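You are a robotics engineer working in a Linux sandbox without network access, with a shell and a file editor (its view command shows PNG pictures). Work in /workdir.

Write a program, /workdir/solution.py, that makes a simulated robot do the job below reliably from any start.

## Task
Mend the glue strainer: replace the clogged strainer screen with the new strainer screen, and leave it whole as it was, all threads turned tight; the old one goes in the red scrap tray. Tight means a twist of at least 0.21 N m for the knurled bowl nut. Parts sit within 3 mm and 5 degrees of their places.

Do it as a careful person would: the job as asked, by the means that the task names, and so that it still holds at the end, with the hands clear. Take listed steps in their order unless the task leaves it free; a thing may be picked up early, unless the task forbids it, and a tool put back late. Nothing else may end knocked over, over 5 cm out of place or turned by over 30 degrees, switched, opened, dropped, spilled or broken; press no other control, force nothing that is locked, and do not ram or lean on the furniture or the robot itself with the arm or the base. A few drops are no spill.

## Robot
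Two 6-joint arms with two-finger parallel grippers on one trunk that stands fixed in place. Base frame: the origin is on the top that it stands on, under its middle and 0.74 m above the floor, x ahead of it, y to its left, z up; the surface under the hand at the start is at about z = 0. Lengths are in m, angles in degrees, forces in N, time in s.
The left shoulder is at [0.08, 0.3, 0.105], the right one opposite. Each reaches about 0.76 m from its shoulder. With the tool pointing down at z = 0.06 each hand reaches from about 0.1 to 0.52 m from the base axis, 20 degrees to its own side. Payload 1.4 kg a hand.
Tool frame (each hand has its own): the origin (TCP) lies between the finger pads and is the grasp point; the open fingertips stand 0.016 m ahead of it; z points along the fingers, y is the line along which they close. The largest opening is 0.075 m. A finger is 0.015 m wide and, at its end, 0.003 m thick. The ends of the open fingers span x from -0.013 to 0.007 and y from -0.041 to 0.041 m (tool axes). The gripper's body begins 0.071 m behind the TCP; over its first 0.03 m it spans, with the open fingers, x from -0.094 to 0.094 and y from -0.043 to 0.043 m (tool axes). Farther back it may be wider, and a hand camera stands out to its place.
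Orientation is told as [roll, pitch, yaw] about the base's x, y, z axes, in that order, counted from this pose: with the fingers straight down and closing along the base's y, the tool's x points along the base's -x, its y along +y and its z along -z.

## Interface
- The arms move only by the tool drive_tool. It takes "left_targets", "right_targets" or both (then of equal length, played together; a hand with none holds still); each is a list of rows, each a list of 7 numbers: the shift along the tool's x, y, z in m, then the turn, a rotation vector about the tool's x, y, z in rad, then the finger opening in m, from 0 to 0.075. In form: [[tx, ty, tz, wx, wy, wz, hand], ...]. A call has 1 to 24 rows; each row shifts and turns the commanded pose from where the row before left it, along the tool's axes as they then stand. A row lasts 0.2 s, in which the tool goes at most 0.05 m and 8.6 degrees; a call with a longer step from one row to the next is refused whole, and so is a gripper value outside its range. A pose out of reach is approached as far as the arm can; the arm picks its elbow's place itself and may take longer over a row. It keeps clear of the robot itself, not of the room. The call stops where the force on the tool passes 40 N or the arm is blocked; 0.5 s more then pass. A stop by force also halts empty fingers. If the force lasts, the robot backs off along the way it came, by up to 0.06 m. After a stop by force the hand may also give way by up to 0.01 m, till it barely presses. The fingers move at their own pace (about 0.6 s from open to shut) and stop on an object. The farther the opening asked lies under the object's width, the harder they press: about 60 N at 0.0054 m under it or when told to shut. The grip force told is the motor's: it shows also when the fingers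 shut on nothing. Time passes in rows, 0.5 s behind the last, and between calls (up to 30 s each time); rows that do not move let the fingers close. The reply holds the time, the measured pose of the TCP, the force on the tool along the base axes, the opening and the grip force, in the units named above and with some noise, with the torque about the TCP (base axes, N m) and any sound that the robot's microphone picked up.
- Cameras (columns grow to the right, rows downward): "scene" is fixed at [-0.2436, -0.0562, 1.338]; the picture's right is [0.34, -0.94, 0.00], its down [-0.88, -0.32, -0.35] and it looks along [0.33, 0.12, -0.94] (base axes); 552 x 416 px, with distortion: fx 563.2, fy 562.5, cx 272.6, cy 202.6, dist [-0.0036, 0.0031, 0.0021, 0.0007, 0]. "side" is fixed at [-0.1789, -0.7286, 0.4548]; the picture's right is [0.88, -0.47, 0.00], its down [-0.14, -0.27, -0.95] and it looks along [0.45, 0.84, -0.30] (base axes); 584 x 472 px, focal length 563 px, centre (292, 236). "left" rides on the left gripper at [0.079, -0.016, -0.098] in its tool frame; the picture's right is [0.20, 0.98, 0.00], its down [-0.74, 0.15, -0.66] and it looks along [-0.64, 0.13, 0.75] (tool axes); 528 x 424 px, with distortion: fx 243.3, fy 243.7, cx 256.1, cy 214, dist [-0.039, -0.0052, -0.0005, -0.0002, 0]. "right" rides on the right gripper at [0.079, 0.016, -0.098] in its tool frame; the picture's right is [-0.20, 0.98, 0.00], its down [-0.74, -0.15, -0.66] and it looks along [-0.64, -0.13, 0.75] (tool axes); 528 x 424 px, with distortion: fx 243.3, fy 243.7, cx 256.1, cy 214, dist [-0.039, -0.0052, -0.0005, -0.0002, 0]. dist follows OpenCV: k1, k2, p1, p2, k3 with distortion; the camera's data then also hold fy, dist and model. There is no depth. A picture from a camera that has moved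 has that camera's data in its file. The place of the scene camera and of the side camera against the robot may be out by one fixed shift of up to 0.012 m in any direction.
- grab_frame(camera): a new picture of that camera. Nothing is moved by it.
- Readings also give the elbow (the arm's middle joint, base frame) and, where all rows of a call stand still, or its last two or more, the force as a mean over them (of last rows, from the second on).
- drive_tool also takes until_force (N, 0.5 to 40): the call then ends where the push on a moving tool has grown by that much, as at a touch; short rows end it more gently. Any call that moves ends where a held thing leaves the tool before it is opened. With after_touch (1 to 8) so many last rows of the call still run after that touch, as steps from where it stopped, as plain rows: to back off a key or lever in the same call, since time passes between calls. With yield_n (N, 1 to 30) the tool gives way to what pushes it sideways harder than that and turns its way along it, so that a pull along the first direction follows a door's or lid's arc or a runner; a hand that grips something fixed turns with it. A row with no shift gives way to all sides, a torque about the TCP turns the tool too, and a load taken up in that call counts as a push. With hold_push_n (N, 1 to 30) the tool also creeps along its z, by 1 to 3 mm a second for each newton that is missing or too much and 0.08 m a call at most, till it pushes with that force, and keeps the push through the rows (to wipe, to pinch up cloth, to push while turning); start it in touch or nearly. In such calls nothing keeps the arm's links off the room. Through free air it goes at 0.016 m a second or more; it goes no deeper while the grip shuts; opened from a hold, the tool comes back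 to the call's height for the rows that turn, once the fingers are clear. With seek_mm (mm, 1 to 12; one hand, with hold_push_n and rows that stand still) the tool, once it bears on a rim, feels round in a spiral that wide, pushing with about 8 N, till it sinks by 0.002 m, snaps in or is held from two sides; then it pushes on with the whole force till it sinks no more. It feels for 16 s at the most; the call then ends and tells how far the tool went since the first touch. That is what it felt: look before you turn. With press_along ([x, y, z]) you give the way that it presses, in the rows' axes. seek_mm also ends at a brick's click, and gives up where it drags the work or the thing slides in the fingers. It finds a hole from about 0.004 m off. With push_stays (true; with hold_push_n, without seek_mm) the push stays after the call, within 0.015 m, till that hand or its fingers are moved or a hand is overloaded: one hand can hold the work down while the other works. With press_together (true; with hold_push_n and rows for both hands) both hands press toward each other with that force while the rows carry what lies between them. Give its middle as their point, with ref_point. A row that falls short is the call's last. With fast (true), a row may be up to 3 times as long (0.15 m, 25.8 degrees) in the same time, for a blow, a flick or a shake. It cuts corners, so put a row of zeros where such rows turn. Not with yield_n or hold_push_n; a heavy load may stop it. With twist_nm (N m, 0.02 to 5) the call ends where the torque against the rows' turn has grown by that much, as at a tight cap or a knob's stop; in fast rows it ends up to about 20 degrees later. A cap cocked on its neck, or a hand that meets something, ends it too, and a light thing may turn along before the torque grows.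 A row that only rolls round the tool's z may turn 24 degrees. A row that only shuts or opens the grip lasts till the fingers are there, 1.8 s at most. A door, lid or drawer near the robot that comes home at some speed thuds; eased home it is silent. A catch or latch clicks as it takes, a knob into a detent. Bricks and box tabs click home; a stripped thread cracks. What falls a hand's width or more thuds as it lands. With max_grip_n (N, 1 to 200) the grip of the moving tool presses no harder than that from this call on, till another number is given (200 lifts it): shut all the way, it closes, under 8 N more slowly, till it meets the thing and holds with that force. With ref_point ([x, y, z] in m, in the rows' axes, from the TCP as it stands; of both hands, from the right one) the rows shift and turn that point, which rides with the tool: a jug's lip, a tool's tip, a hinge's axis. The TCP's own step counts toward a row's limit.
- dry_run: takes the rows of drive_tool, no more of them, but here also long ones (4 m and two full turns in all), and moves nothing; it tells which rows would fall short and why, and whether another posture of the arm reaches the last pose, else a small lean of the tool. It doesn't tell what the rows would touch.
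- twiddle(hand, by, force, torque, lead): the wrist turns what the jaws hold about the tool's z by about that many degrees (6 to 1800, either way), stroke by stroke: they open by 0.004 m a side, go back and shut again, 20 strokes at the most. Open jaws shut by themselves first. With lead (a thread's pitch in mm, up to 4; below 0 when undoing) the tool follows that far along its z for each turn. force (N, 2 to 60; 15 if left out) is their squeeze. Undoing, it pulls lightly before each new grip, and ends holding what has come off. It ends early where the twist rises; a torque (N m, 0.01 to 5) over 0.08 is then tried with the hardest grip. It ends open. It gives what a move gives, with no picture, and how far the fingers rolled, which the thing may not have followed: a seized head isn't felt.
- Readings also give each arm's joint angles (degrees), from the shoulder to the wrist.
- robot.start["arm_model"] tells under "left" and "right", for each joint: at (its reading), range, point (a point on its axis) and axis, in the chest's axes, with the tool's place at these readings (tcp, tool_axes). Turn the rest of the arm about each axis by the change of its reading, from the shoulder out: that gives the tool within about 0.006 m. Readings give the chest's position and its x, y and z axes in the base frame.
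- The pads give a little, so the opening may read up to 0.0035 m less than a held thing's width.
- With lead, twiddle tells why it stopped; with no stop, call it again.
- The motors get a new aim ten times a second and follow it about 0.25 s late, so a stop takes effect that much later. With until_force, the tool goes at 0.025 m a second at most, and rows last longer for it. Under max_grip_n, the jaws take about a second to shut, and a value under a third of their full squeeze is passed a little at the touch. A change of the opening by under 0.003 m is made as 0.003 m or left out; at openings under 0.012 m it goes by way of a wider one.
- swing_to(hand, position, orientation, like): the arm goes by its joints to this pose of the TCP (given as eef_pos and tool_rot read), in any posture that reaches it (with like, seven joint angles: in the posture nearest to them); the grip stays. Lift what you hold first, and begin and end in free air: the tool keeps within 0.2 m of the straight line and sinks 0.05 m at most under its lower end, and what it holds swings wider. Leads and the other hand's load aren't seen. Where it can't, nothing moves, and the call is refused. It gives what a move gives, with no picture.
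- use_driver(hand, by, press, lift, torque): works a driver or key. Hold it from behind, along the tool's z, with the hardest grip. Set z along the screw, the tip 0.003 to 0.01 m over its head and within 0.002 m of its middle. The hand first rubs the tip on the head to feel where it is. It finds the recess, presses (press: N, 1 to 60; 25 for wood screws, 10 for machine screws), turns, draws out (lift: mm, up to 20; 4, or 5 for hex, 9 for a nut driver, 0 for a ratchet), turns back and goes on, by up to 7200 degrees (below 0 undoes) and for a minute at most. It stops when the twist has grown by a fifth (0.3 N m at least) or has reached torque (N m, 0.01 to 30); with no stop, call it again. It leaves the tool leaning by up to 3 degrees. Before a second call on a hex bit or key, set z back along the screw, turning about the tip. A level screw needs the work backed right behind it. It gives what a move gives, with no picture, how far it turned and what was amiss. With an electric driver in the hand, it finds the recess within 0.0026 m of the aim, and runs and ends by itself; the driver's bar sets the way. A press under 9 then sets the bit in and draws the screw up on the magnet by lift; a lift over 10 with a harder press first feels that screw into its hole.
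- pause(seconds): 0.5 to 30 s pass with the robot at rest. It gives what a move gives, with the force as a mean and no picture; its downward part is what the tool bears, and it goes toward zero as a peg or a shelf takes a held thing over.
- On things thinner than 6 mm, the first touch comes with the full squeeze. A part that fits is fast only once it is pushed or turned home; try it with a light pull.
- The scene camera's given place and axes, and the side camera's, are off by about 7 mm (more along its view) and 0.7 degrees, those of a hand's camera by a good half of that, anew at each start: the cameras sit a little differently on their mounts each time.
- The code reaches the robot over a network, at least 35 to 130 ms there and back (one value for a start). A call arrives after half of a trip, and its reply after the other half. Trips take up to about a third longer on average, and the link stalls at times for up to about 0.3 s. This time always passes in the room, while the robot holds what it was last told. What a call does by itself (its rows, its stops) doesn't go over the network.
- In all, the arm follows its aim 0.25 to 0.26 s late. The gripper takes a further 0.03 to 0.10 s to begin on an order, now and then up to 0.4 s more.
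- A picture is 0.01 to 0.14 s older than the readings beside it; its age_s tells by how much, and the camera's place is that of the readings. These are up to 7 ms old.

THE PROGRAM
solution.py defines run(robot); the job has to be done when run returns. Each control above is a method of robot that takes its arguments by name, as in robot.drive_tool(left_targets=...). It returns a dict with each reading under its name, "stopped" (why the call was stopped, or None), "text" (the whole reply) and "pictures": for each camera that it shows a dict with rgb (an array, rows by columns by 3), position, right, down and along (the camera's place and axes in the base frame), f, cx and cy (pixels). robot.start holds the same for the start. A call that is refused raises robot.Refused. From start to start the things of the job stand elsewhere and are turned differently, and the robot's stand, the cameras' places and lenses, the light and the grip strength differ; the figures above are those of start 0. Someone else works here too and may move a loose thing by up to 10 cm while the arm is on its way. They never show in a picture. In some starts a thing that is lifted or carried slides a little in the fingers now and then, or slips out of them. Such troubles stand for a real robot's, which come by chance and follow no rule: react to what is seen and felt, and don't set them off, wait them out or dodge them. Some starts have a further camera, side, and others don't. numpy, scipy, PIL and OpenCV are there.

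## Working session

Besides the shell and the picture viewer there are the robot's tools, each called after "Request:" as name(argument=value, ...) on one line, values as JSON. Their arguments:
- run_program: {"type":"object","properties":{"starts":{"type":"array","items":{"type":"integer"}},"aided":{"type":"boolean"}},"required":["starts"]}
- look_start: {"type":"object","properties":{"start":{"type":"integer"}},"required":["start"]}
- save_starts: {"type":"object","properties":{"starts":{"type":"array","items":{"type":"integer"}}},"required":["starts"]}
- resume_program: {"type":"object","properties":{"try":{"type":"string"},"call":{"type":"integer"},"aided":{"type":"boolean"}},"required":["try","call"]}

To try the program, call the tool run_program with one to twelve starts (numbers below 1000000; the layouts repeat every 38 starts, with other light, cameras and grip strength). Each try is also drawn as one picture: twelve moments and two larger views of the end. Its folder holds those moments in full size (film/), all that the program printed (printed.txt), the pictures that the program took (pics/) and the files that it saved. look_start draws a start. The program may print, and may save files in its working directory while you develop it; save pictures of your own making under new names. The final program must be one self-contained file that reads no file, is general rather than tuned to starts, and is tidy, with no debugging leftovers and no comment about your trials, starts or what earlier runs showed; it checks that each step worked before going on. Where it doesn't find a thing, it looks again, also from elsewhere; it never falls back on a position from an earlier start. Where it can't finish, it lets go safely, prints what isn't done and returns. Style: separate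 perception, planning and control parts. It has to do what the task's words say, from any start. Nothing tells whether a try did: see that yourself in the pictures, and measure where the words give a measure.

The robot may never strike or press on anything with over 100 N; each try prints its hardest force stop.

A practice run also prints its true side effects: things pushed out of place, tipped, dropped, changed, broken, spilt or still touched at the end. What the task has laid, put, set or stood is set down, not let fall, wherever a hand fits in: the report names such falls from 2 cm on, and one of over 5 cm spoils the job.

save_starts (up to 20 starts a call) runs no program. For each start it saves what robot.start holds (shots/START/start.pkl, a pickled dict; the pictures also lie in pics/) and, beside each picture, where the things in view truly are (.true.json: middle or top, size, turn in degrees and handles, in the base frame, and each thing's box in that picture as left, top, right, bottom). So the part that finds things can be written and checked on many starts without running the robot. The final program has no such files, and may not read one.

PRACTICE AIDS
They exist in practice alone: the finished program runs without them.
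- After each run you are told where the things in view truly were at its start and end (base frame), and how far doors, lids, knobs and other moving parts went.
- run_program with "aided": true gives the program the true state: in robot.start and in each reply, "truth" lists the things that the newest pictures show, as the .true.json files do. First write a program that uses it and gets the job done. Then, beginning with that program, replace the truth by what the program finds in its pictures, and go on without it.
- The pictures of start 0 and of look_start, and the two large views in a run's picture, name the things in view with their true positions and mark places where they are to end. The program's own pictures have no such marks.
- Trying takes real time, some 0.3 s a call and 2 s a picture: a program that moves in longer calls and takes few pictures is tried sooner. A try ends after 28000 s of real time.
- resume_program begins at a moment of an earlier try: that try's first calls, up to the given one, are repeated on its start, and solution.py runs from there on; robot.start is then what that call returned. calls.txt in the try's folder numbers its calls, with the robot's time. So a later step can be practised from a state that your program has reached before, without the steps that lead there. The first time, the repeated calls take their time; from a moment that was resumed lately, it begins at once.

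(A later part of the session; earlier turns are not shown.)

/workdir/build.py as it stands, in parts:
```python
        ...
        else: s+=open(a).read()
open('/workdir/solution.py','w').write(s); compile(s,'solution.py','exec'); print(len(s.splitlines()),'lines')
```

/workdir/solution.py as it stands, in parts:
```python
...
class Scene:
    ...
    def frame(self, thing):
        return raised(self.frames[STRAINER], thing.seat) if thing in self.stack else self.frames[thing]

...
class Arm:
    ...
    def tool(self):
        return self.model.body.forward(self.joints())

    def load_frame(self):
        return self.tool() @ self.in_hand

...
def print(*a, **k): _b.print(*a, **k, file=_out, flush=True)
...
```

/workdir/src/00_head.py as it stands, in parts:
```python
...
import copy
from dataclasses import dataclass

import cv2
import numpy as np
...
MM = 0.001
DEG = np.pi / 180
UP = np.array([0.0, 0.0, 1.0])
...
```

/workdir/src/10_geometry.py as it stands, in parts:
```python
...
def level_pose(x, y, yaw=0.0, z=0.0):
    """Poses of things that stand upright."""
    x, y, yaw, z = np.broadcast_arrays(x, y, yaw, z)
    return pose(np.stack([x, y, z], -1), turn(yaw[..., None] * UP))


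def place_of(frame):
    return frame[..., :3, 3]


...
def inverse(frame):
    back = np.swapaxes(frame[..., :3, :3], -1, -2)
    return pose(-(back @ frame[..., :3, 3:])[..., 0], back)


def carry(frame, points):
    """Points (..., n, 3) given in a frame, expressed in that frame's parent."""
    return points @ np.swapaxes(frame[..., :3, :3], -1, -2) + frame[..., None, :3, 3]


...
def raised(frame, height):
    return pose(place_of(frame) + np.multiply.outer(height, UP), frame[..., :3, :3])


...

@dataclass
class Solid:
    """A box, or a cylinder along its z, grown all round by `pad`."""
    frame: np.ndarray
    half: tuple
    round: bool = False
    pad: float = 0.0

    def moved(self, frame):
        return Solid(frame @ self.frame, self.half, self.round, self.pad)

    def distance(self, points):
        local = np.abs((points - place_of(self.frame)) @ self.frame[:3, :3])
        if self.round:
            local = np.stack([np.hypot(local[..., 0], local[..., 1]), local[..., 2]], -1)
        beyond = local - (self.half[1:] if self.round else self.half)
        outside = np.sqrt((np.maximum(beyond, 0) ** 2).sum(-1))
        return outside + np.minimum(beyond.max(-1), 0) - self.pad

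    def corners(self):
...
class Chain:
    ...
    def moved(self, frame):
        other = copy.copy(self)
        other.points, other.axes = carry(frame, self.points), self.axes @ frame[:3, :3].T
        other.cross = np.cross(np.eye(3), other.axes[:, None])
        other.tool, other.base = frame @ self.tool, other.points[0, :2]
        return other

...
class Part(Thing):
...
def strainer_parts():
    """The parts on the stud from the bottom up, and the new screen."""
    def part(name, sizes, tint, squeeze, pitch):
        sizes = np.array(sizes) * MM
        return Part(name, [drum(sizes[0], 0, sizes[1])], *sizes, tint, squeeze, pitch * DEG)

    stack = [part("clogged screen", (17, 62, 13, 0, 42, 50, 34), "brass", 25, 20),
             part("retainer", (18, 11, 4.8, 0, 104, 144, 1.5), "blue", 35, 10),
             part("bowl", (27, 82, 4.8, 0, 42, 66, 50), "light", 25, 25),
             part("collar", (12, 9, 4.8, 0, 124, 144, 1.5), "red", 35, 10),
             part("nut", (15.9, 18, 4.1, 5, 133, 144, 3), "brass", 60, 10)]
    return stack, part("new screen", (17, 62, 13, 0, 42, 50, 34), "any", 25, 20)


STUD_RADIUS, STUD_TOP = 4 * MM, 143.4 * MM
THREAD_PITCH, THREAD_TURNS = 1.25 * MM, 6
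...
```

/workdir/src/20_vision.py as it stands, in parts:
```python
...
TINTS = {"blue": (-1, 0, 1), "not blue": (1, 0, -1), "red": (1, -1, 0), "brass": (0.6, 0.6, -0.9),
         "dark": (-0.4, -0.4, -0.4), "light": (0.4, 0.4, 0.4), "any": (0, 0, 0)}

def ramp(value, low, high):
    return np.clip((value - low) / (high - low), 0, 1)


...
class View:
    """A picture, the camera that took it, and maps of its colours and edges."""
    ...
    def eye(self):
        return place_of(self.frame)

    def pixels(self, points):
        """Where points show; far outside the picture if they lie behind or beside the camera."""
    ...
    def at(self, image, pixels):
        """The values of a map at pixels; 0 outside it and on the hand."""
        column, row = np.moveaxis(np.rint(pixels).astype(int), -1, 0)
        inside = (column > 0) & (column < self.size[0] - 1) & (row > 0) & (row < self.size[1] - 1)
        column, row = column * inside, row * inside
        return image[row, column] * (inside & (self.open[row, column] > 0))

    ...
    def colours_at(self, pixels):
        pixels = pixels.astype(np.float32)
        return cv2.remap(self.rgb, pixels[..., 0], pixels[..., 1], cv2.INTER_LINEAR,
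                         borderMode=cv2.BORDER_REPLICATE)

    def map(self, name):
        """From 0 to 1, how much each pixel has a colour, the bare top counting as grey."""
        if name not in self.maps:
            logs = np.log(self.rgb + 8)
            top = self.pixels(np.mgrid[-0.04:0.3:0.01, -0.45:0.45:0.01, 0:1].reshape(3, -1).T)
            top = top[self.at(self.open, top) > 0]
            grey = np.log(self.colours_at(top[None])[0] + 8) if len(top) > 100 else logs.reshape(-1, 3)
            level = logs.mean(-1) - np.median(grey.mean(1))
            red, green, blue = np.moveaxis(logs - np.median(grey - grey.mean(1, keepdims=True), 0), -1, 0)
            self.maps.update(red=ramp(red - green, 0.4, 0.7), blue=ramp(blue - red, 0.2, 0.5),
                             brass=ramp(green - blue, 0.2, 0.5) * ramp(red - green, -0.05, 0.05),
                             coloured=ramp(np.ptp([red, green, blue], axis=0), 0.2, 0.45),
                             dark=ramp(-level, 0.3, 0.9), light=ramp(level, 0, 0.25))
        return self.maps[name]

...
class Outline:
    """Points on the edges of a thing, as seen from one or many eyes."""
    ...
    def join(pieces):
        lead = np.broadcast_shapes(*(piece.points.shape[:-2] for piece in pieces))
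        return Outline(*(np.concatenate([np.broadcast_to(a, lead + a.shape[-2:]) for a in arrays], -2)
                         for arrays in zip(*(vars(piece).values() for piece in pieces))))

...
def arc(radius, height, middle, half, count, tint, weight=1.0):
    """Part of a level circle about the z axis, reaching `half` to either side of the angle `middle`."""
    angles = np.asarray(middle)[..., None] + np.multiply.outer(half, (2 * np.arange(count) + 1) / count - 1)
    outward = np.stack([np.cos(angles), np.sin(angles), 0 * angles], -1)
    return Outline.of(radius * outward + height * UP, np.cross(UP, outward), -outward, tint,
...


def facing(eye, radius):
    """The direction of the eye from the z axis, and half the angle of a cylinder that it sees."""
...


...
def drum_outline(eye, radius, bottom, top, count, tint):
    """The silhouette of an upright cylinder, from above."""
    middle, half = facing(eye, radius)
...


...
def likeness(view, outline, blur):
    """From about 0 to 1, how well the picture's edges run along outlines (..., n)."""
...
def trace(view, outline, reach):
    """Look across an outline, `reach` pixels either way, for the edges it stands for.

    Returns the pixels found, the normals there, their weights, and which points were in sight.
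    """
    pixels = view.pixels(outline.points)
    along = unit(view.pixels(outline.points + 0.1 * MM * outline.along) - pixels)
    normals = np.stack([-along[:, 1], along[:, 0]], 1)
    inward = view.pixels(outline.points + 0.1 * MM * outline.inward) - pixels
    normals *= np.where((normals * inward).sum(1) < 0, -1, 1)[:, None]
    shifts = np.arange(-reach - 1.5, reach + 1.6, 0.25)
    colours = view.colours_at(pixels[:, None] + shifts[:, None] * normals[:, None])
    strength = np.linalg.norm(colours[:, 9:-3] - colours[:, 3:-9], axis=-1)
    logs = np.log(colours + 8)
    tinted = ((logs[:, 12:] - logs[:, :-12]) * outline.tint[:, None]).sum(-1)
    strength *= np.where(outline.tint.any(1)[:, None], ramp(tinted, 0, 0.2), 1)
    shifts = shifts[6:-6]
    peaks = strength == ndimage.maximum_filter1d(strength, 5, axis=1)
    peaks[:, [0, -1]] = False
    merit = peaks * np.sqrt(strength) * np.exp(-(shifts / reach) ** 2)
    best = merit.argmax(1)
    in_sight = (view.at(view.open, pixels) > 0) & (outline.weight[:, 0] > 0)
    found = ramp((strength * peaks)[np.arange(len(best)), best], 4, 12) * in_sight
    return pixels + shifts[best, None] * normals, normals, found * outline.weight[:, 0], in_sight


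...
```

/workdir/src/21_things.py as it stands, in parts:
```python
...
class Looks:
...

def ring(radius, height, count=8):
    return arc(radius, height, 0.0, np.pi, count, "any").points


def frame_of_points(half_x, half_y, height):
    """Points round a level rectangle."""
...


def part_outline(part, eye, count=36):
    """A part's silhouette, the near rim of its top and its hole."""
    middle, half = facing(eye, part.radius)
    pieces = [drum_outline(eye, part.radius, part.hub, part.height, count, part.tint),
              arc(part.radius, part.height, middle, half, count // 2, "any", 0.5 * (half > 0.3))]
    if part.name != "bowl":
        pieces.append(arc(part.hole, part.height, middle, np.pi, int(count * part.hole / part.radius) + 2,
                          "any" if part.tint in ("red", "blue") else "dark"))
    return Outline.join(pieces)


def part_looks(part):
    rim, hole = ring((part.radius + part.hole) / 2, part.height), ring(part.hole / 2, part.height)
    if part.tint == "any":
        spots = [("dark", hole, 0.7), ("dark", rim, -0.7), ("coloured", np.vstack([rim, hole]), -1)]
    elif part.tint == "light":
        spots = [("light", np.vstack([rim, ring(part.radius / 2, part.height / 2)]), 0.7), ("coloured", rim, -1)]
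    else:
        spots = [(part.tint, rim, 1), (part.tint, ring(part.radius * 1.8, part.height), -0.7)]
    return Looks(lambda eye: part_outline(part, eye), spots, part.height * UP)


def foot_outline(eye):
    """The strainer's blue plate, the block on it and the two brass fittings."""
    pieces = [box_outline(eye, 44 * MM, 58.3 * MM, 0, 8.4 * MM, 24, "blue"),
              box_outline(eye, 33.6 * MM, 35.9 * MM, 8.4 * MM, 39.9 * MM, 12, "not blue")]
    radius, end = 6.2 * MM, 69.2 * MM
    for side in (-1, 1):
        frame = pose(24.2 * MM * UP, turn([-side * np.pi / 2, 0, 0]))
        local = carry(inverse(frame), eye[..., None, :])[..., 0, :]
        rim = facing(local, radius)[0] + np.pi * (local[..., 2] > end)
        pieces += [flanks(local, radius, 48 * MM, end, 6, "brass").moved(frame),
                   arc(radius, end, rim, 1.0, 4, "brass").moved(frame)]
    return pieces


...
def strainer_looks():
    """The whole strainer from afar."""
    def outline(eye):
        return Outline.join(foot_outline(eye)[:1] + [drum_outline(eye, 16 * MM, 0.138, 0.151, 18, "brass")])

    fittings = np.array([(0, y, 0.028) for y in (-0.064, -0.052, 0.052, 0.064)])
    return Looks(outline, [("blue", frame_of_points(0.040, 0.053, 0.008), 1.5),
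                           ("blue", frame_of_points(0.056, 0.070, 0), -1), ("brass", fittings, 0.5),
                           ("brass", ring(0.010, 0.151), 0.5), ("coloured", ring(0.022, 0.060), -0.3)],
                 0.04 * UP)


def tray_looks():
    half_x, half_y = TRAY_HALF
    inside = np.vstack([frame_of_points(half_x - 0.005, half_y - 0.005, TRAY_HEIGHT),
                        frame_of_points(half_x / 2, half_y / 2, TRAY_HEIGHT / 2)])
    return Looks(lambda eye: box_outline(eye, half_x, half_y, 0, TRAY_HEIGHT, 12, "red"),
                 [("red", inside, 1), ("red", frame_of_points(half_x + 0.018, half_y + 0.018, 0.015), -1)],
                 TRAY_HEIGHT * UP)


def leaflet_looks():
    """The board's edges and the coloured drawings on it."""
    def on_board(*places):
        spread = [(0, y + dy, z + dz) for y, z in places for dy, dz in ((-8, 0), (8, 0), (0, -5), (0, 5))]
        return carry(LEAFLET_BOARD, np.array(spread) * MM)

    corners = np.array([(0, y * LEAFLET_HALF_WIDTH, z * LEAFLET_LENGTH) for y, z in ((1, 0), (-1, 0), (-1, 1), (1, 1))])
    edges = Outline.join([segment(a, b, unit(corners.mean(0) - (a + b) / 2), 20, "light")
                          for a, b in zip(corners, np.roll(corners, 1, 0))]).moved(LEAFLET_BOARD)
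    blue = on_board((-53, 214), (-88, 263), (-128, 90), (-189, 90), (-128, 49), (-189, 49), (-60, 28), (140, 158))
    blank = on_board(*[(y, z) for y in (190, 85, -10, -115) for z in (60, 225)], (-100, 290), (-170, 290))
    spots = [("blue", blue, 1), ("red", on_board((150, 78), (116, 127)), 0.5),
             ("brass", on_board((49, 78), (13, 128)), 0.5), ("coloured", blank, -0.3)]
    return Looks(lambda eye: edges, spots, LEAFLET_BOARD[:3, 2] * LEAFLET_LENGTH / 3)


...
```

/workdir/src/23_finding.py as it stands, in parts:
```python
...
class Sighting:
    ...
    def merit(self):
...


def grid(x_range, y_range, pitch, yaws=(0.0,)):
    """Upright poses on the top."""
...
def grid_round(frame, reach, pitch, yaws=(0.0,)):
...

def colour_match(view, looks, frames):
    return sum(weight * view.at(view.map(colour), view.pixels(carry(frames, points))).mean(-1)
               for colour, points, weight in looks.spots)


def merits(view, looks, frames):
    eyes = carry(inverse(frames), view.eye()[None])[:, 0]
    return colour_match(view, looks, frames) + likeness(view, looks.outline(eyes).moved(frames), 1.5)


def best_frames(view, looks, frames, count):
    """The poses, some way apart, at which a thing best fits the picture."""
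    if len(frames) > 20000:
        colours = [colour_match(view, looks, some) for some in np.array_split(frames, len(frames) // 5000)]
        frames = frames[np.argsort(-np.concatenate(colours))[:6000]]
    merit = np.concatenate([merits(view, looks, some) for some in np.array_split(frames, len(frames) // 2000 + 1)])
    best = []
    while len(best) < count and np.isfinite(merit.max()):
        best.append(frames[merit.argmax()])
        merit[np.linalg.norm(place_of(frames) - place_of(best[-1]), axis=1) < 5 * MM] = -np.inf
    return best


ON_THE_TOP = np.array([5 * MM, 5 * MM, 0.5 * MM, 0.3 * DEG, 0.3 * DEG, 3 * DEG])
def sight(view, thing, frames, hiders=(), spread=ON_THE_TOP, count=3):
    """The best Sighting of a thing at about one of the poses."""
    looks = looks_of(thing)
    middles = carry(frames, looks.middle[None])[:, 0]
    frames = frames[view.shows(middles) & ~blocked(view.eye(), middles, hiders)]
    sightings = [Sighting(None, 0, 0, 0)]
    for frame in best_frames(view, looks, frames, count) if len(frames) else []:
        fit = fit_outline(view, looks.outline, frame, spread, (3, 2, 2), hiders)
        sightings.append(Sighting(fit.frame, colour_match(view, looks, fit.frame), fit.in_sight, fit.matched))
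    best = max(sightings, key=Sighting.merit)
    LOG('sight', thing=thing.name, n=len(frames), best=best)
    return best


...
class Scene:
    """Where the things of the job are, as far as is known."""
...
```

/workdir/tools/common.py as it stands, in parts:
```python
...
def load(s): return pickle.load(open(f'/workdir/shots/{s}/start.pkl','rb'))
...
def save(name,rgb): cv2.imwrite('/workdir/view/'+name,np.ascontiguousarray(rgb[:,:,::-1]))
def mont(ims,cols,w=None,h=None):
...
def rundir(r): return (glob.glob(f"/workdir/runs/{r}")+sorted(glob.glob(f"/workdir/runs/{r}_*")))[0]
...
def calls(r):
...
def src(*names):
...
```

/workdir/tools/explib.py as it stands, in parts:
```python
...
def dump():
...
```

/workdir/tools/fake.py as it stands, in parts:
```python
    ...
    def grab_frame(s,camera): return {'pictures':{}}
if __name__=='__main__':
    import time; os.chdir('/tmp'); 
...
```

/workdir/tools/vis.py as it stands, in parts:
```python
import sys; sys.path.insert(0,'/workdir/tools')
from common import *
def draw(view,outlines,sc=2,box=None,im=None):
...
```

View /workdir/view/m.png

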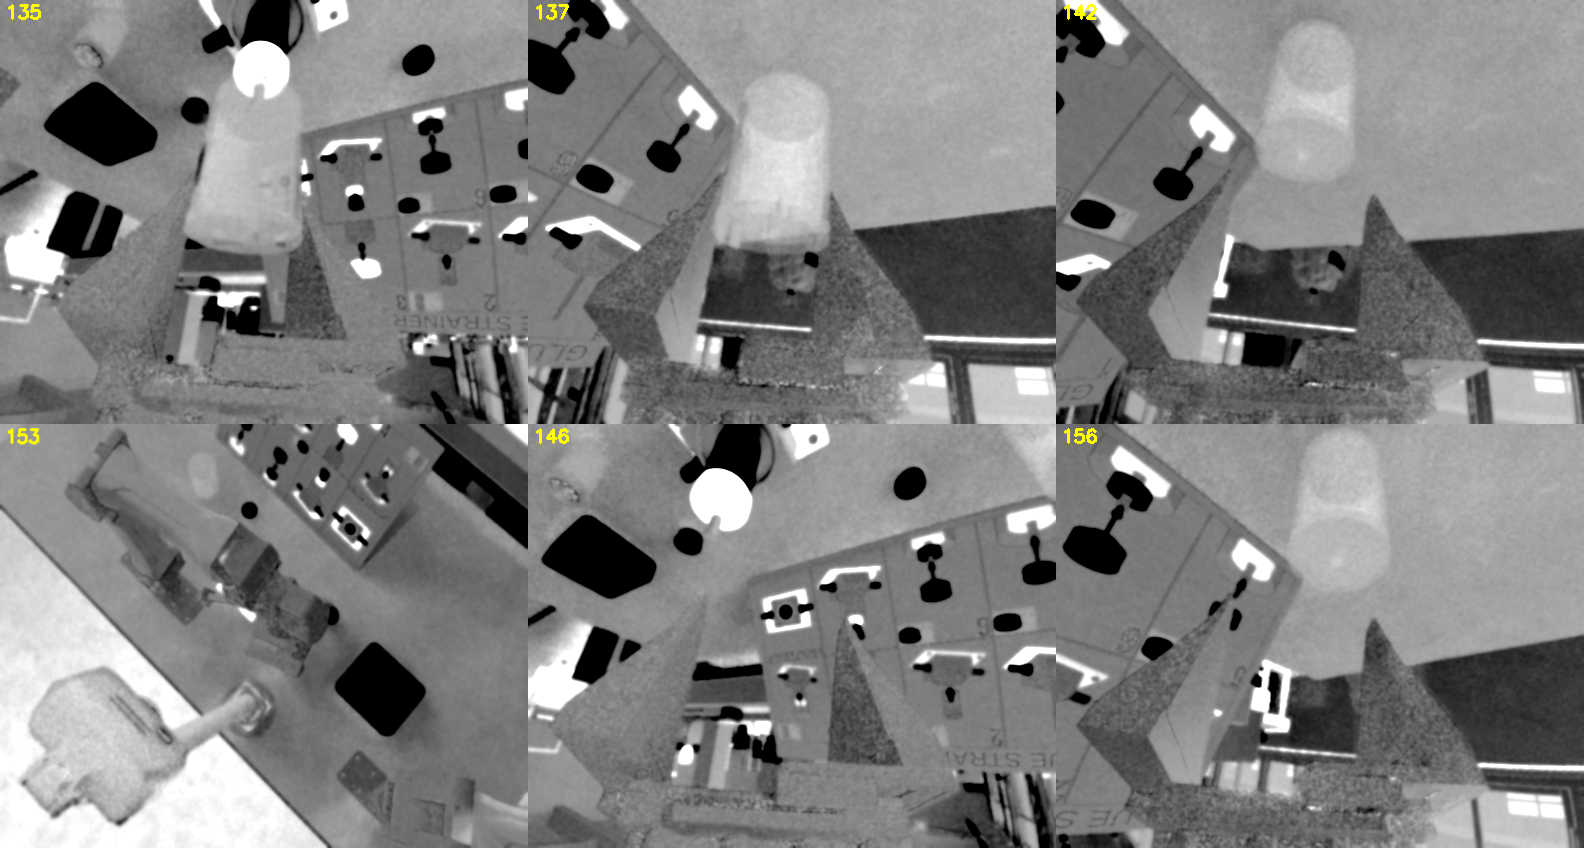

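```bash
cd /workdir && cat > tools/replay.py <<'E'
"""Offline replay of a logged run with the solution it ran with (or the current src); collects hook data."""
import sys,os; sys.path.insert(0,'/workdir/tools')
from common import *
class Done(BaseException): pass
class Robot:
    class Refused(Exception): pass
    def __init__(s,L,upto): s.L=L; s.start=L[0][2]; s.n=0; s.upto=upto
    def __getattr__(s,name):
        def call(**kw):
            s.n+=1
            if s.n>=len(s.L) or s.n>s.upto: raise Done()
            e=s.L[s.n]; assert e[0]==name,(s.n,e[0],name)
            if isinstance(e[2],str): raise s.Refused(e[2])
            return e[2]
        return call
def replay(run,hook=None,upto=10**9,code=None):
    d=rundir(run); L=calls(run); os.makedirs('/tmp/rp',exist_ok=True); os.chdir('/tmp/rp')
    import re
    text=re.sub(r'^REPLAY=.*\n','',open(code or d+'/solution.py').read(),flags=re.M)
    g={'__name__':'sol'}; import types; m=types.ModuleType('sol'); sys.modules['sol']=m; g=m.__dict__
    exec(compile(text,'solution.py','exec'),g)
    if hook: g['_HOOK'][0]=lambda tag,k: hook(g,g['_R'][0].n,tag,k)
    try: g['run'](Robot(L,upto))
    except Done: pass
    os.chdir('/workdir'); return g
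E
cat > /tmp/z1.py <<'E'
import sys; sys.path.insert(0,'/workdir/tools')
from replay import *
import copy
out={}
def hook(g,n,tag,k):
    if tag=='look':
        a=k['arm']; out[n]=dict(frame=k['view'].frame.copy(),open=k['view'].open.copy(),load=None if a.load is None else (a.load.name,a.load_frame()),tool=a.tool(),truth=copy.deepcopy(g['_R'][0].truth))
replay('012',hook,160)
pickle.dump(out,open('/tmp/looks012.pkl','wb')); print(list(out))
E
OMP_NUM_THREADS=1 python /tmp/z1.py
cat > /tmp/z2.py <<'E'
import sys; sys.path.insert(0,'/workdir/tools')
from vis import *
L=calls('012'); ims=[]
for n,b in ((135,(160,50,170,220)),(137,(170,50,170,220)),(142,(170,0,170,220)),(156,(200,0,170,220))):
    rgb=L[n][2]['pictures']['left']['rgb']; x,y,w,h=b
    ims.append(cv2.resize(rgb[y:y+h,x:x+w],None,fx=2.6,fy=2.6,interpolation=cv2.INTER_CUBIC))
save('m.png',mont(ims,4))
E
python /tmp/z2.py
```

```text
[25, 27, 99, 101, 106, 110, 112, 117, 119, 124, 128, 130, 135, 137, 142, 146, 149, 152, 156]
```

View /workdir/view/m.png

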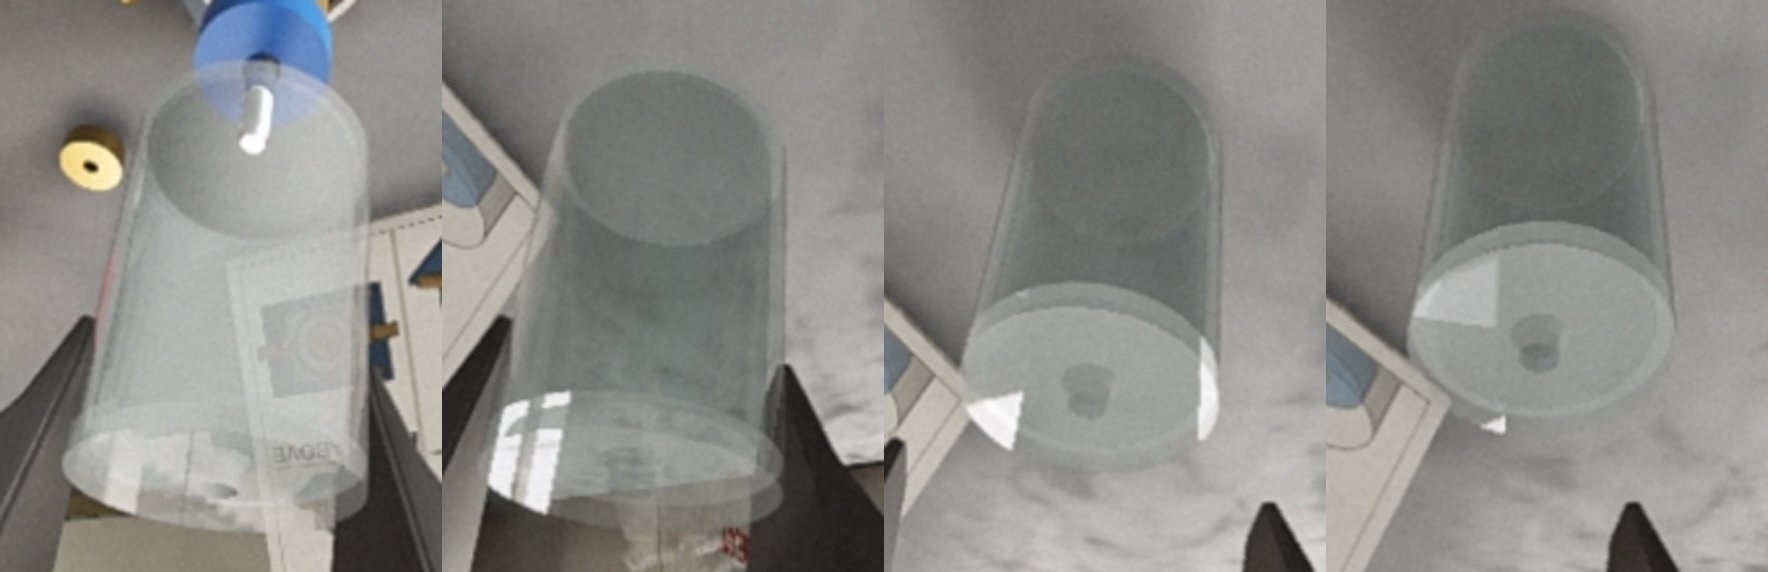

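```bash
cd /workdir && python - <<'E'
import re
def sub(f,a,b):
    s=open(f).read(); assert s.count(a)==1,(f,a,s.count(a)); open(f,'w').write(s.replace(a,b))
open('/workdir/tools/ed.py','w').write('''import glob
def sub(n,a,b):
    f=glob.glob('/workdir/src/'+n+'*')[0]; s=open(f).read(); assert s.count(a)==1,(f,a[:80],s.count(a)); open(f,'w').write(s.replace(a,b))
def between(n,a,b,new):
    """Replace from the start of a up to the start of b."""
    f=glob.glob('/workdir/src/'+n+'*')[0]; s=open(f).read(); assert s.count(a)==1,(f,a[:80],s.count(a))
    i=s.index(a); j=len(s) if b is None else s.index(b,i+1); open(f,'w').write(s[:i]+new+s[j:])
''')
import sys; sys.path.insert(0,'tools'); from ed import *
sub('10','"light", 25, 25','"glassy", 25, 25')
sub('20','''"light": (0.4, 0.4, 0.4), "any": (0, 0, 0)}''','''"light": (0.4, 0.4, 0.4), "glassy": (-7, 3.5, 3.5), "any": (0, 0, 0)}''')
sub('20','''dark=ramp(-level, 0.3, 0.9), light=ramp(level, 0, 0.25))''','''dark=ramp(-level, 0.3, 0.9),
                             glassy=cv2.GaussianBlur((green + blue) / 2 - red, (0, 0), 1.2))''')
sub('20','''    colours = view.colours_at(pixels[:, None] + shifts[:, None] * normals[:, None])
''','''    across = pixels[:, None] + shifts[:, None] * normals[:, None]
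    colours = np.mean([view.colours_at(across + shift * along[:, None]) for shift in (-1, 0, 1)], 0)
''')
sub('20','''    strength *= np.where(outline.tint.any(1)[:, None], ramp(tinted, 0, 0.2), 1)
''','''    strength = np.where(outline.tint.any(1)[:, None], (strength + 8) * ramp(tinted, 0, 0.2), strength)
''')
between('21','@dataclass\nclass Looks','def ring','''@dataclass
class Looks:
    """How to know a thing in a picture."""
    outline: object         # gives the Outline for an eye in the thing's frame
    colour: object          # tells for a view and poses how well the colours agree, up to about 1
    middle: np.ndarray      # a point that has to be in sight


def eyes_in(frames, view):
    return carry(inverse(frames), view.eye()[None])[..., 0, :]


def spots(*rows):
    """A colour test from rows of (colour, points that have it, weight)."""
    return lambda view, frames: sum(weight * view.at(view.map(colour), view.pixels(carry(frames, points))).mean(-1)
                                    for colour, points, weight in rows)


''')
between('21','def part_outline','def foot_outline','''def part_outline(part, eye, count=36):
    """A part's silhouette and the near rim of its top; its hole, or what shows through the bowl's wall."""
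    middle, half = facing(eye, part.radius)
    pieces = [drum_outline(eye, part.radius, part.hub, part.height, count, part.tint),
              arc(part.radius, part.height, middle, half, count // 2, "any", 0.5 * (half > 0.3))]
    if part.tint == "glassy":
        pieces += [arc(part.radius - BOWL_WALL, 0, middle, np.pi, count, "any", 0.5),
                   arc(part.radius, part.height - BOWL_TOP, middle, half, count // 2, "any", 0.5 * (half > 0.3))]
    else:
        pieces.append(arc(part.hole, part.height, middle, np.pi, int(count * part.hole / part.radius) + 2,
                          "any" if part.tint in ("red", "blue") else "dark"))
    return Outline.join(pieces)


def glassy_rim(part, view, frames):
    """How much of a silhouette is faintly blue-green on its inner side."""
    rim = drum_outline(eyes_in(frames, view), part.radius, 0, part.height, 12, "any").moved(frames)
    inner, outer = (view.pixels(rim.points + shift * rim.inward) for shift in (5 * MM, -5 * MM))
    seen = view.at(view.open, inner) * view.at(view.open, outer)
    step = np.clip((view.at(view.map("glassy"), inner) - view.at(view.map("glassy"), outer)) / 0.025, -1, 1)
    return ((step - 2 * view.at(view.map("coloured"), inner)) * seen).sum(-1) / np.maximum(seen.sum(-1), 16)


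def part_looks(part):
    rim, hole = ring((part.radius + part.hole) / 2, part.height), ring(part.hole / 2, part.height)
    if part.tint == "any":
        colour = spots(("dark", hole, 0.7), ("dark", rim, -0.7), ("coloured", np.vstack([rim, hole]), -1))
    elif part.tint == "glassy":
        colour = partial(glassy_rim, part)
    else:
        colour = spots((part.tint, rim, 1), (part.tint, ring(part.radius * 1.8, part.height), -0.7))
    return Looks(partial(part_outline, part), colour, part.height * UP)


''')
sub('21','''Looks(outline, [("blue", frame_of_points(0.040, 0.053, 0.008), 1.5),
                           ("blue", frame_of_points(0.056, 0.070, 0), -1), ("brass", fittings, 0.5),
                           ("brass", ring(0.010, 0.151), 0.5), ("coloured", ring(0.022, 0.060), -0.3)],
                 0.04 * UP)''','''Looks(outline, spots(("blue", frame_of_points(0.040, 0.053, 0.008), 1.5),
                                ("blue", frame_of_points(0.056, 0.070, 0), -1), ("brass", fittings, 0.5),
                                ("brass", ring(0.010, 0.151), 0.5), ("coloured", ring(0.022, 0.060), -0.3)),
                 0.04 * UP)''')
sub('21','''[("red", inside, 1), ("red", frame_of_points(half_x + 0.018, half_y + 0.018, 0.015), -1)],''','''spots(("red", inside, 1), ("red", frame_of_points(half_x + 0.018, half_y + 0.018, 0.015), -1)),''')
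sub('21','''    spots = [("blue", blue, 1), ("red", on_board((150, 78), (116, 127)), 0.5),
             ("brass", on_board((49, 78), (13, 128)), 0.5), ("coloured", blank, -0.3)]
    return Looks(lambda eye: edges, spots,''','''    colour = spots(("blue", blue, 1), ("red", on_board((150, 78), (116, 127)), 0.5),
                   ("brass", on_board((49, 78), (13, 128)), 0.5), ("coloured", blank, -0.3))
    return Looks(lambda eye: edges, colour,''')
between('23','def colour_match','def best_frames','''def merits(view, looks, frames):
    return looks.colour(view, frames) + likeness(view, looks.outline(eyes_in(frames, view)).moved(frames), 1.5)


''')
sub('23','colour_match(view, looks, some)','looks.colour(view, some)')
sub('23','colour_match(view, looks, fit.frame)','looks.colour(view, fit.frame)')
sub('00','from dataclasses import dataclass\n','from dataclasses import dataclass\nfrom functools import partial\n')
sub('10','STUD_RADIUS, STUD_TOP =','BOWL_WALL, BOWL_TOP = 3 * MM, 6 * MM\nSTUD_RADIUS, STUD_TOP =')
E
cat > /tmp/z3.py <<'E'
import sys; sys.path.insert(0,'/workdir/tools')
from vis import *
globals().update(src('00','10','20','21','22','23'))
g=src('00','10','20','21','22','23'); g['LOG']=lambda *a,**k:None; globals().update(g)
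np.set_printoptions(precision=1,suppress=True)
L=calls('012'); K=pickle.load(open('/tmp/looks012.pkl','rb')); ims=[]; bowl=Scene().stack[2]
for n,b in ((135,(160,50,170,220)),(137,(170,50,170,220)),(142,(170,0,170,220)),(156,(200,0,170,220))):
    v=View(L[n][2]['pictures']['left']); v.frame=K[n]['frame']; 
    if K[n]['load']: 
        F=K[n]['load'][1][None]; sp=[.002,.002,.002,.02,.02,.001]
    else: v.open=K[n]['open']; F=grid_round(level_pose(.255,.388),.1,.004); sp=ON_THE_TOP
    s=sight(v,bowl,F,spread=sp); print(n,place_of(s.frame)*1e3,s.frame[:2,2]/DEG,s.colour,s.in_sight,s.matched,s.merit())
    o=part_outline(bowl,eyes_in(s.frame,v)).moved(s.frame)
    ims.append(draw(v,[o],2.6,b))
save('m.png',mont(ims,4))
for n in (153,166,179):
    v=View(L[n][2]['pictures']['scene']); s=sight(v,bowl,grid(*Scene.PART_SEARCH),count=5); print(n,place_of(s.frame)*1e3,s.colour,s.in_sight,s.matched,s.merit())
for n in (0,22,125,146,149,152):
    p=L[n][2]['pictures']; v=View(p.get('scene') or p['left']); s=sight(v,bowl,grid(*Scene.PART_SEARCH),count=5); print('false',n,place_of(s.frame)*1e3,s.colour,s.in_sight,s.matched,s.merit())
E
OMP_NUM_THREADS=1 python /tmp/z3.py
```

```text
135 [170.9 155.2 155.1] [-0.3  0.2] 0.81231689453125 1.0 0.5853658536585366 1.3976827481897867
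137 [246.6 381.6  90.6] [0.3 0.1] 0.9608699083328247 1.0 0.725609756097561 1.6864796644303857
142 [257.2 391.6  -0.3] [0.1 0.2] 0.9066977500915527 1.0 0.35365853658536583 1.2603562866769185
156 [253.7 387.2   1. ] [0.1 0.1] 0.8820379892985026 1.0 0.3719512195121951 1.2539892088106979
153 [272.3 373.6   0.1] 0.777253270149231 1.0 0.8353658536585366 1.6126191238077676Traceback (most recent call last):
  File "/tmp/z3.py", line 17, in <module>
    v=View(L[n][2]['pictures']['scene']); s=sight(v,bowl,grid(*Scene.PART_SEARCH),count=5); print(n,place_of(s.frame)*1e3,s.colour,s.in_sight,s.matched,s.merit())
           ~~~~~~~~~~~~~~~~~~~^^^^^^^^^
KeyError: 'scene'
```

View /workdir/view/m.png

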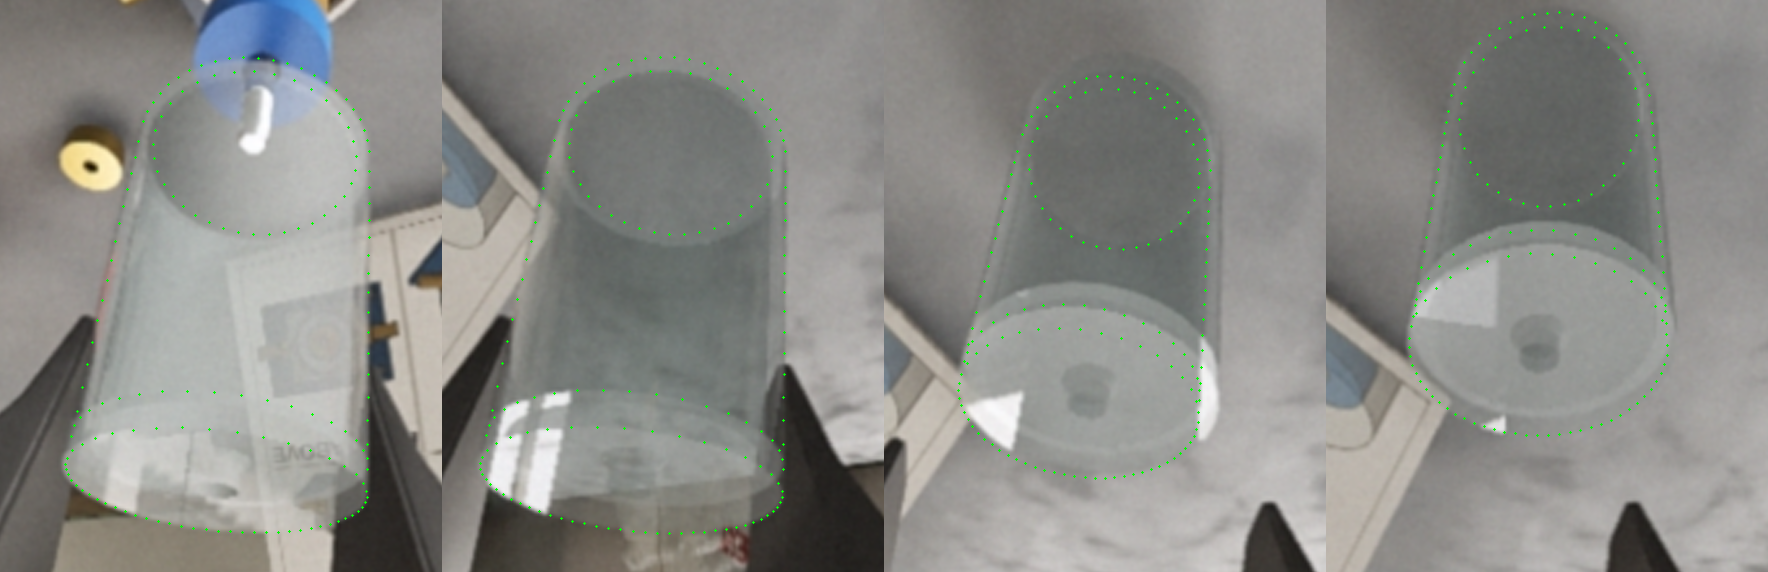

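```bash
cd /workdir && python - <<'E'
import sys; sys.path.insert(0,'/workdir/tools')
from common import *
L=calls('012')
T={}
for e in L:
    if isinstance(e[2],dict):
        for t in e[2].get('truth',[]): T[t['name']]=t
for t in T.values(): print({k:v for k,v in t.items() if k!='box'})
E
```

```text
{'name': 'new strainer screen', 'centre': [0.111, -0.007, 0.031], 'size': [0.034, 0.034, 0.062], 'yaw': -109.0, 'tilt': 0, 'foot_top_z': [0.0, 0.062]}
{'name': 'blue screen retainer', 'centre': [0.17, 0.15, 0.11], 'size': [0.036, 0.036, 0.011], 'yaw': -90.0, 'tilt': 0, 'foot_top_z': [0.104, 0.115]}
{'name': 'clear strainer bowl', 'centre': [0.262, 0.377, 0.041], 'size': [0.054, 0.054, 0.082], 'yaw': 0.0, 'tilt': 0, 'foot_top_z': [0.0, 0.082]}
{'name': 'red sealing collar', 'centre': [0.287, 0.271, 0.005], 'size': [0.024, 0.024, 0.009], 'yaw': -70.0, 'tilt': 0, 'foot_top_z': [0.0, 0.009]}
{'name': 'knurled bowl nut', 'centre': [0.238, 0.003, 0.009], 'size': [0.031, 0.031, 0.018], 'yaw': 61.0, 'tilt': 0, 'foot_top_z': [0.0, 0.018]}
{'name': 'clogged strainer screen', 'centre': [0.17, 0.15, 0.073], 'size': [0.034, 0.034, 0.062], 'yaw': -90.0, 'tilt': 0, 'foot_top_z': [0.042, 0.104]}
{'name': 'red scrap tray inside', 'top': [0.2, -0.16, 0.004], 'size': [0.116, 0.096], 'yaw': -90.0}
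{'name': 'leaflet', 'centre': [0.448, 0.229, 0.133], 'size': [0.42, 0.193, 0.265], 'yaw': -92.0, 'tilt': 0, 'foot_top_z': [0.0, 0.265]}
{'name': 'red scrap tray', 'centre': [0.2, -0.16, 0.015], 'size': [0.13, 0.11, 0.03], 'yaw': -90.0, 'tilt': 0, 'foot_top_z': [0.0, 0.03]}
```

```bash
cd /workdir && cat > /tmp/z3.py <<'E'
import sys; sys.path.insert(0,'/workdir/tools')
from vis import *
g=src('00','10','20','21','22','23'); g['LOG']=lambda *a,**k:None; globals().update(g)
g['BOWL_WALL']=float(sys.argv[1])*MM; g['BOWL_TOP']=float(sys.argv[2])*MM
np.set_printoptions(precision=1,suppress=True)
L=calls('012'); K=pickle.load(open('/tmp/looks012.pkl','rb')); ims=[]; bowl=Scene().stack[2]
for n,b in ((135,(160,50,170,220)),(137,(170,50,170,220)),(142,(170,0,170,220)),(156,(200,0,170,220))):
    v=View(L[n][2]['pictures']['left']); v.frame=K[n]['frame']; 
    if K[n]['load']: 
        F=K[n]['load'][1][None]; sp=[.002,.002,.002,.02,.02,.001]
    else: 
        v.open=K[n]['open']; F=grid_round(level_pose(.255,.388),.02,.002); F=np.concatenate([raised(F,h*MM) for h in (-4,0,4,8)]); sp=[.005,.005,.004,.02,.02,.001]
    s=sight(v,bowl,F,spread=sp); print(n,place_of(s.frame)*1e3,s.frame[:2,2]/DEG,s.colour,s.in_sight,s.matched,s.merit())
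    o=part_outline(bowl,eyes_in(s.frame,v)).moved(s.frame)
    ims.append(draw(v,[o],2.6,b))
save('m.png',mont(ims,4))
if len(sys.argv)>3:
  for n in (153,168,183):
    v=View(L[n][2]['pictures']['scene']); s=sight(v,bowl,grid(*Scene.PART_SEARCH),count=5); print(n,place_of(s.frame)*1e3,s.colour,s.in_sight,s.matched,s.merit())
  for n in (0,22,125,146,149,152):
    p=L[n][2]['pictures']; v=View(p.get('scene') or p['left']); s=sight(v,bowl,grid(*Scene.PART_SEARCH),count=5); print('false',n,place_of(s.frame)*1e3,s.colour,s.in_sight,s.matched,s.merit())
E
export OMP_NUM_THREADS=1; python /tmp/z3.py 3 6;  python /tmp/z3.py 2 6; python /tmp/z3.py 2.5 5;  python /tmp/z3.py 2.5 6 x
```

```text
135 [170.9 155.2 155.1] [-0.3  0.2] 0.81231689453125 1.0 0.5853658536585366 1.3976827481897867
137 [246.6 381.6  90.6] [0.3 0.1] 0.9608699083328247 1.0 0.725609756097561 1.6864796644303857
142 [252.3 385.8   3.8] [-0.9 -0.7] 0.9007366895675659 1.0 0.6951219512195121 1.595858640787078
156 [253.2 385.9   2.6] [-1.  -0.4] 0.8928247649094154 1.0 0.6707317073170732 1.5635564722264887
135 [171.2 154.8 155. ] [-0.2  0.4] 0.8030455112457275 1.0 0.6524390243902439 1.4554845356359714
137 [246.8 382.   90.5] [ 0.2 -0. ] 0.964891791343689 1.0 0.7317073170731707 1.6965991084168597
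142 [252.1 386.1   3.6] [-0.7 -0.8] 0.9040898680686951 1.0 0.7012195121951219 1.605309380263817
156 [253.1 386.    2.2] [-0.8 -0.3] 0.9001898929990572 1.0 0.6036585365853658 1.503848429584423
135 [171.1 154.8 155. ] [0.1 0.4] 0.8085753917694092 1.0 0.6036585365853658 1.412233928354775
137 [246.9 381.9  90.5] [-0. -0.] 0.952850878238678 1.0 0.676829268292683 1.6296801465313608
142 [252.1 385.9   3.8] [-0.9 -0.9] 0.9007366895675659 1.0 0.6585365853658537 1.5592732749334197
156 [253.4 386.1   1.7] [-1.  -0.5] 0.9151070693443561 1.0 0.5487804878048781 1.4638875571492342
135 [171.1 154.9 155.1] [-0.2  0.3] 0.8030455112457275 1.0 0.6097560975609756 1.4128016088067032
137 [246.8 381.8  90.5] [0.2 0. ] 0.959710955619812 1.0 0.7134146341463414 1.6731255897661534
142 [252.1 386.    3.8] [-0.7 -0.8] 0.9031195044517517 1.0 0.7134146341463414 1.6165341385980931
156 [252.3 386.    3.5] [-0.8 -0.7] 0.8864909204943426 1.0 0.6646341463414634 1.551125066835806
153 [272.4 373.6   0. ] 0.7757611274719238 1.0 0.8475609756097561 1.62332210308168
168 [272.2 373.7   0. ] 0.8258622884750366 1.0 0.8536585365853658 1.6795208250604023
183 [272.2 373.4   0.1] 0.7625299096107483 1.0 0.8048780487804879 1.5674079583912361
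false 0 [ -3.6 -15.   -0. ] 0.5452281832695007 1.0 0.5182926829268293 1.06352086619633
false 22 [ -4.6 -10.6  -0. ] 0.6202865839004517 1.0 0.4878048780487805 1.1080914619492321
false 125 [186.4 152.    0. ] 0.677113950252533 1.0 0.5792682926829268 1.2563822429354596
false 146 [90.2 36.1  0. ] 0.5420564413070679 0.42073170731707316 0.2463768115942029 0.7018658895209438
false 149 [ 496.4 -119.6   -0.1] 0.43745315074920654 1.0 0.2621951219512195 0.6996482727004261
false 152 [70.2  8.   0.1] 0.6081179664248512 0.7134146341463414 0.20512820512820512 0.7813771991545352
```

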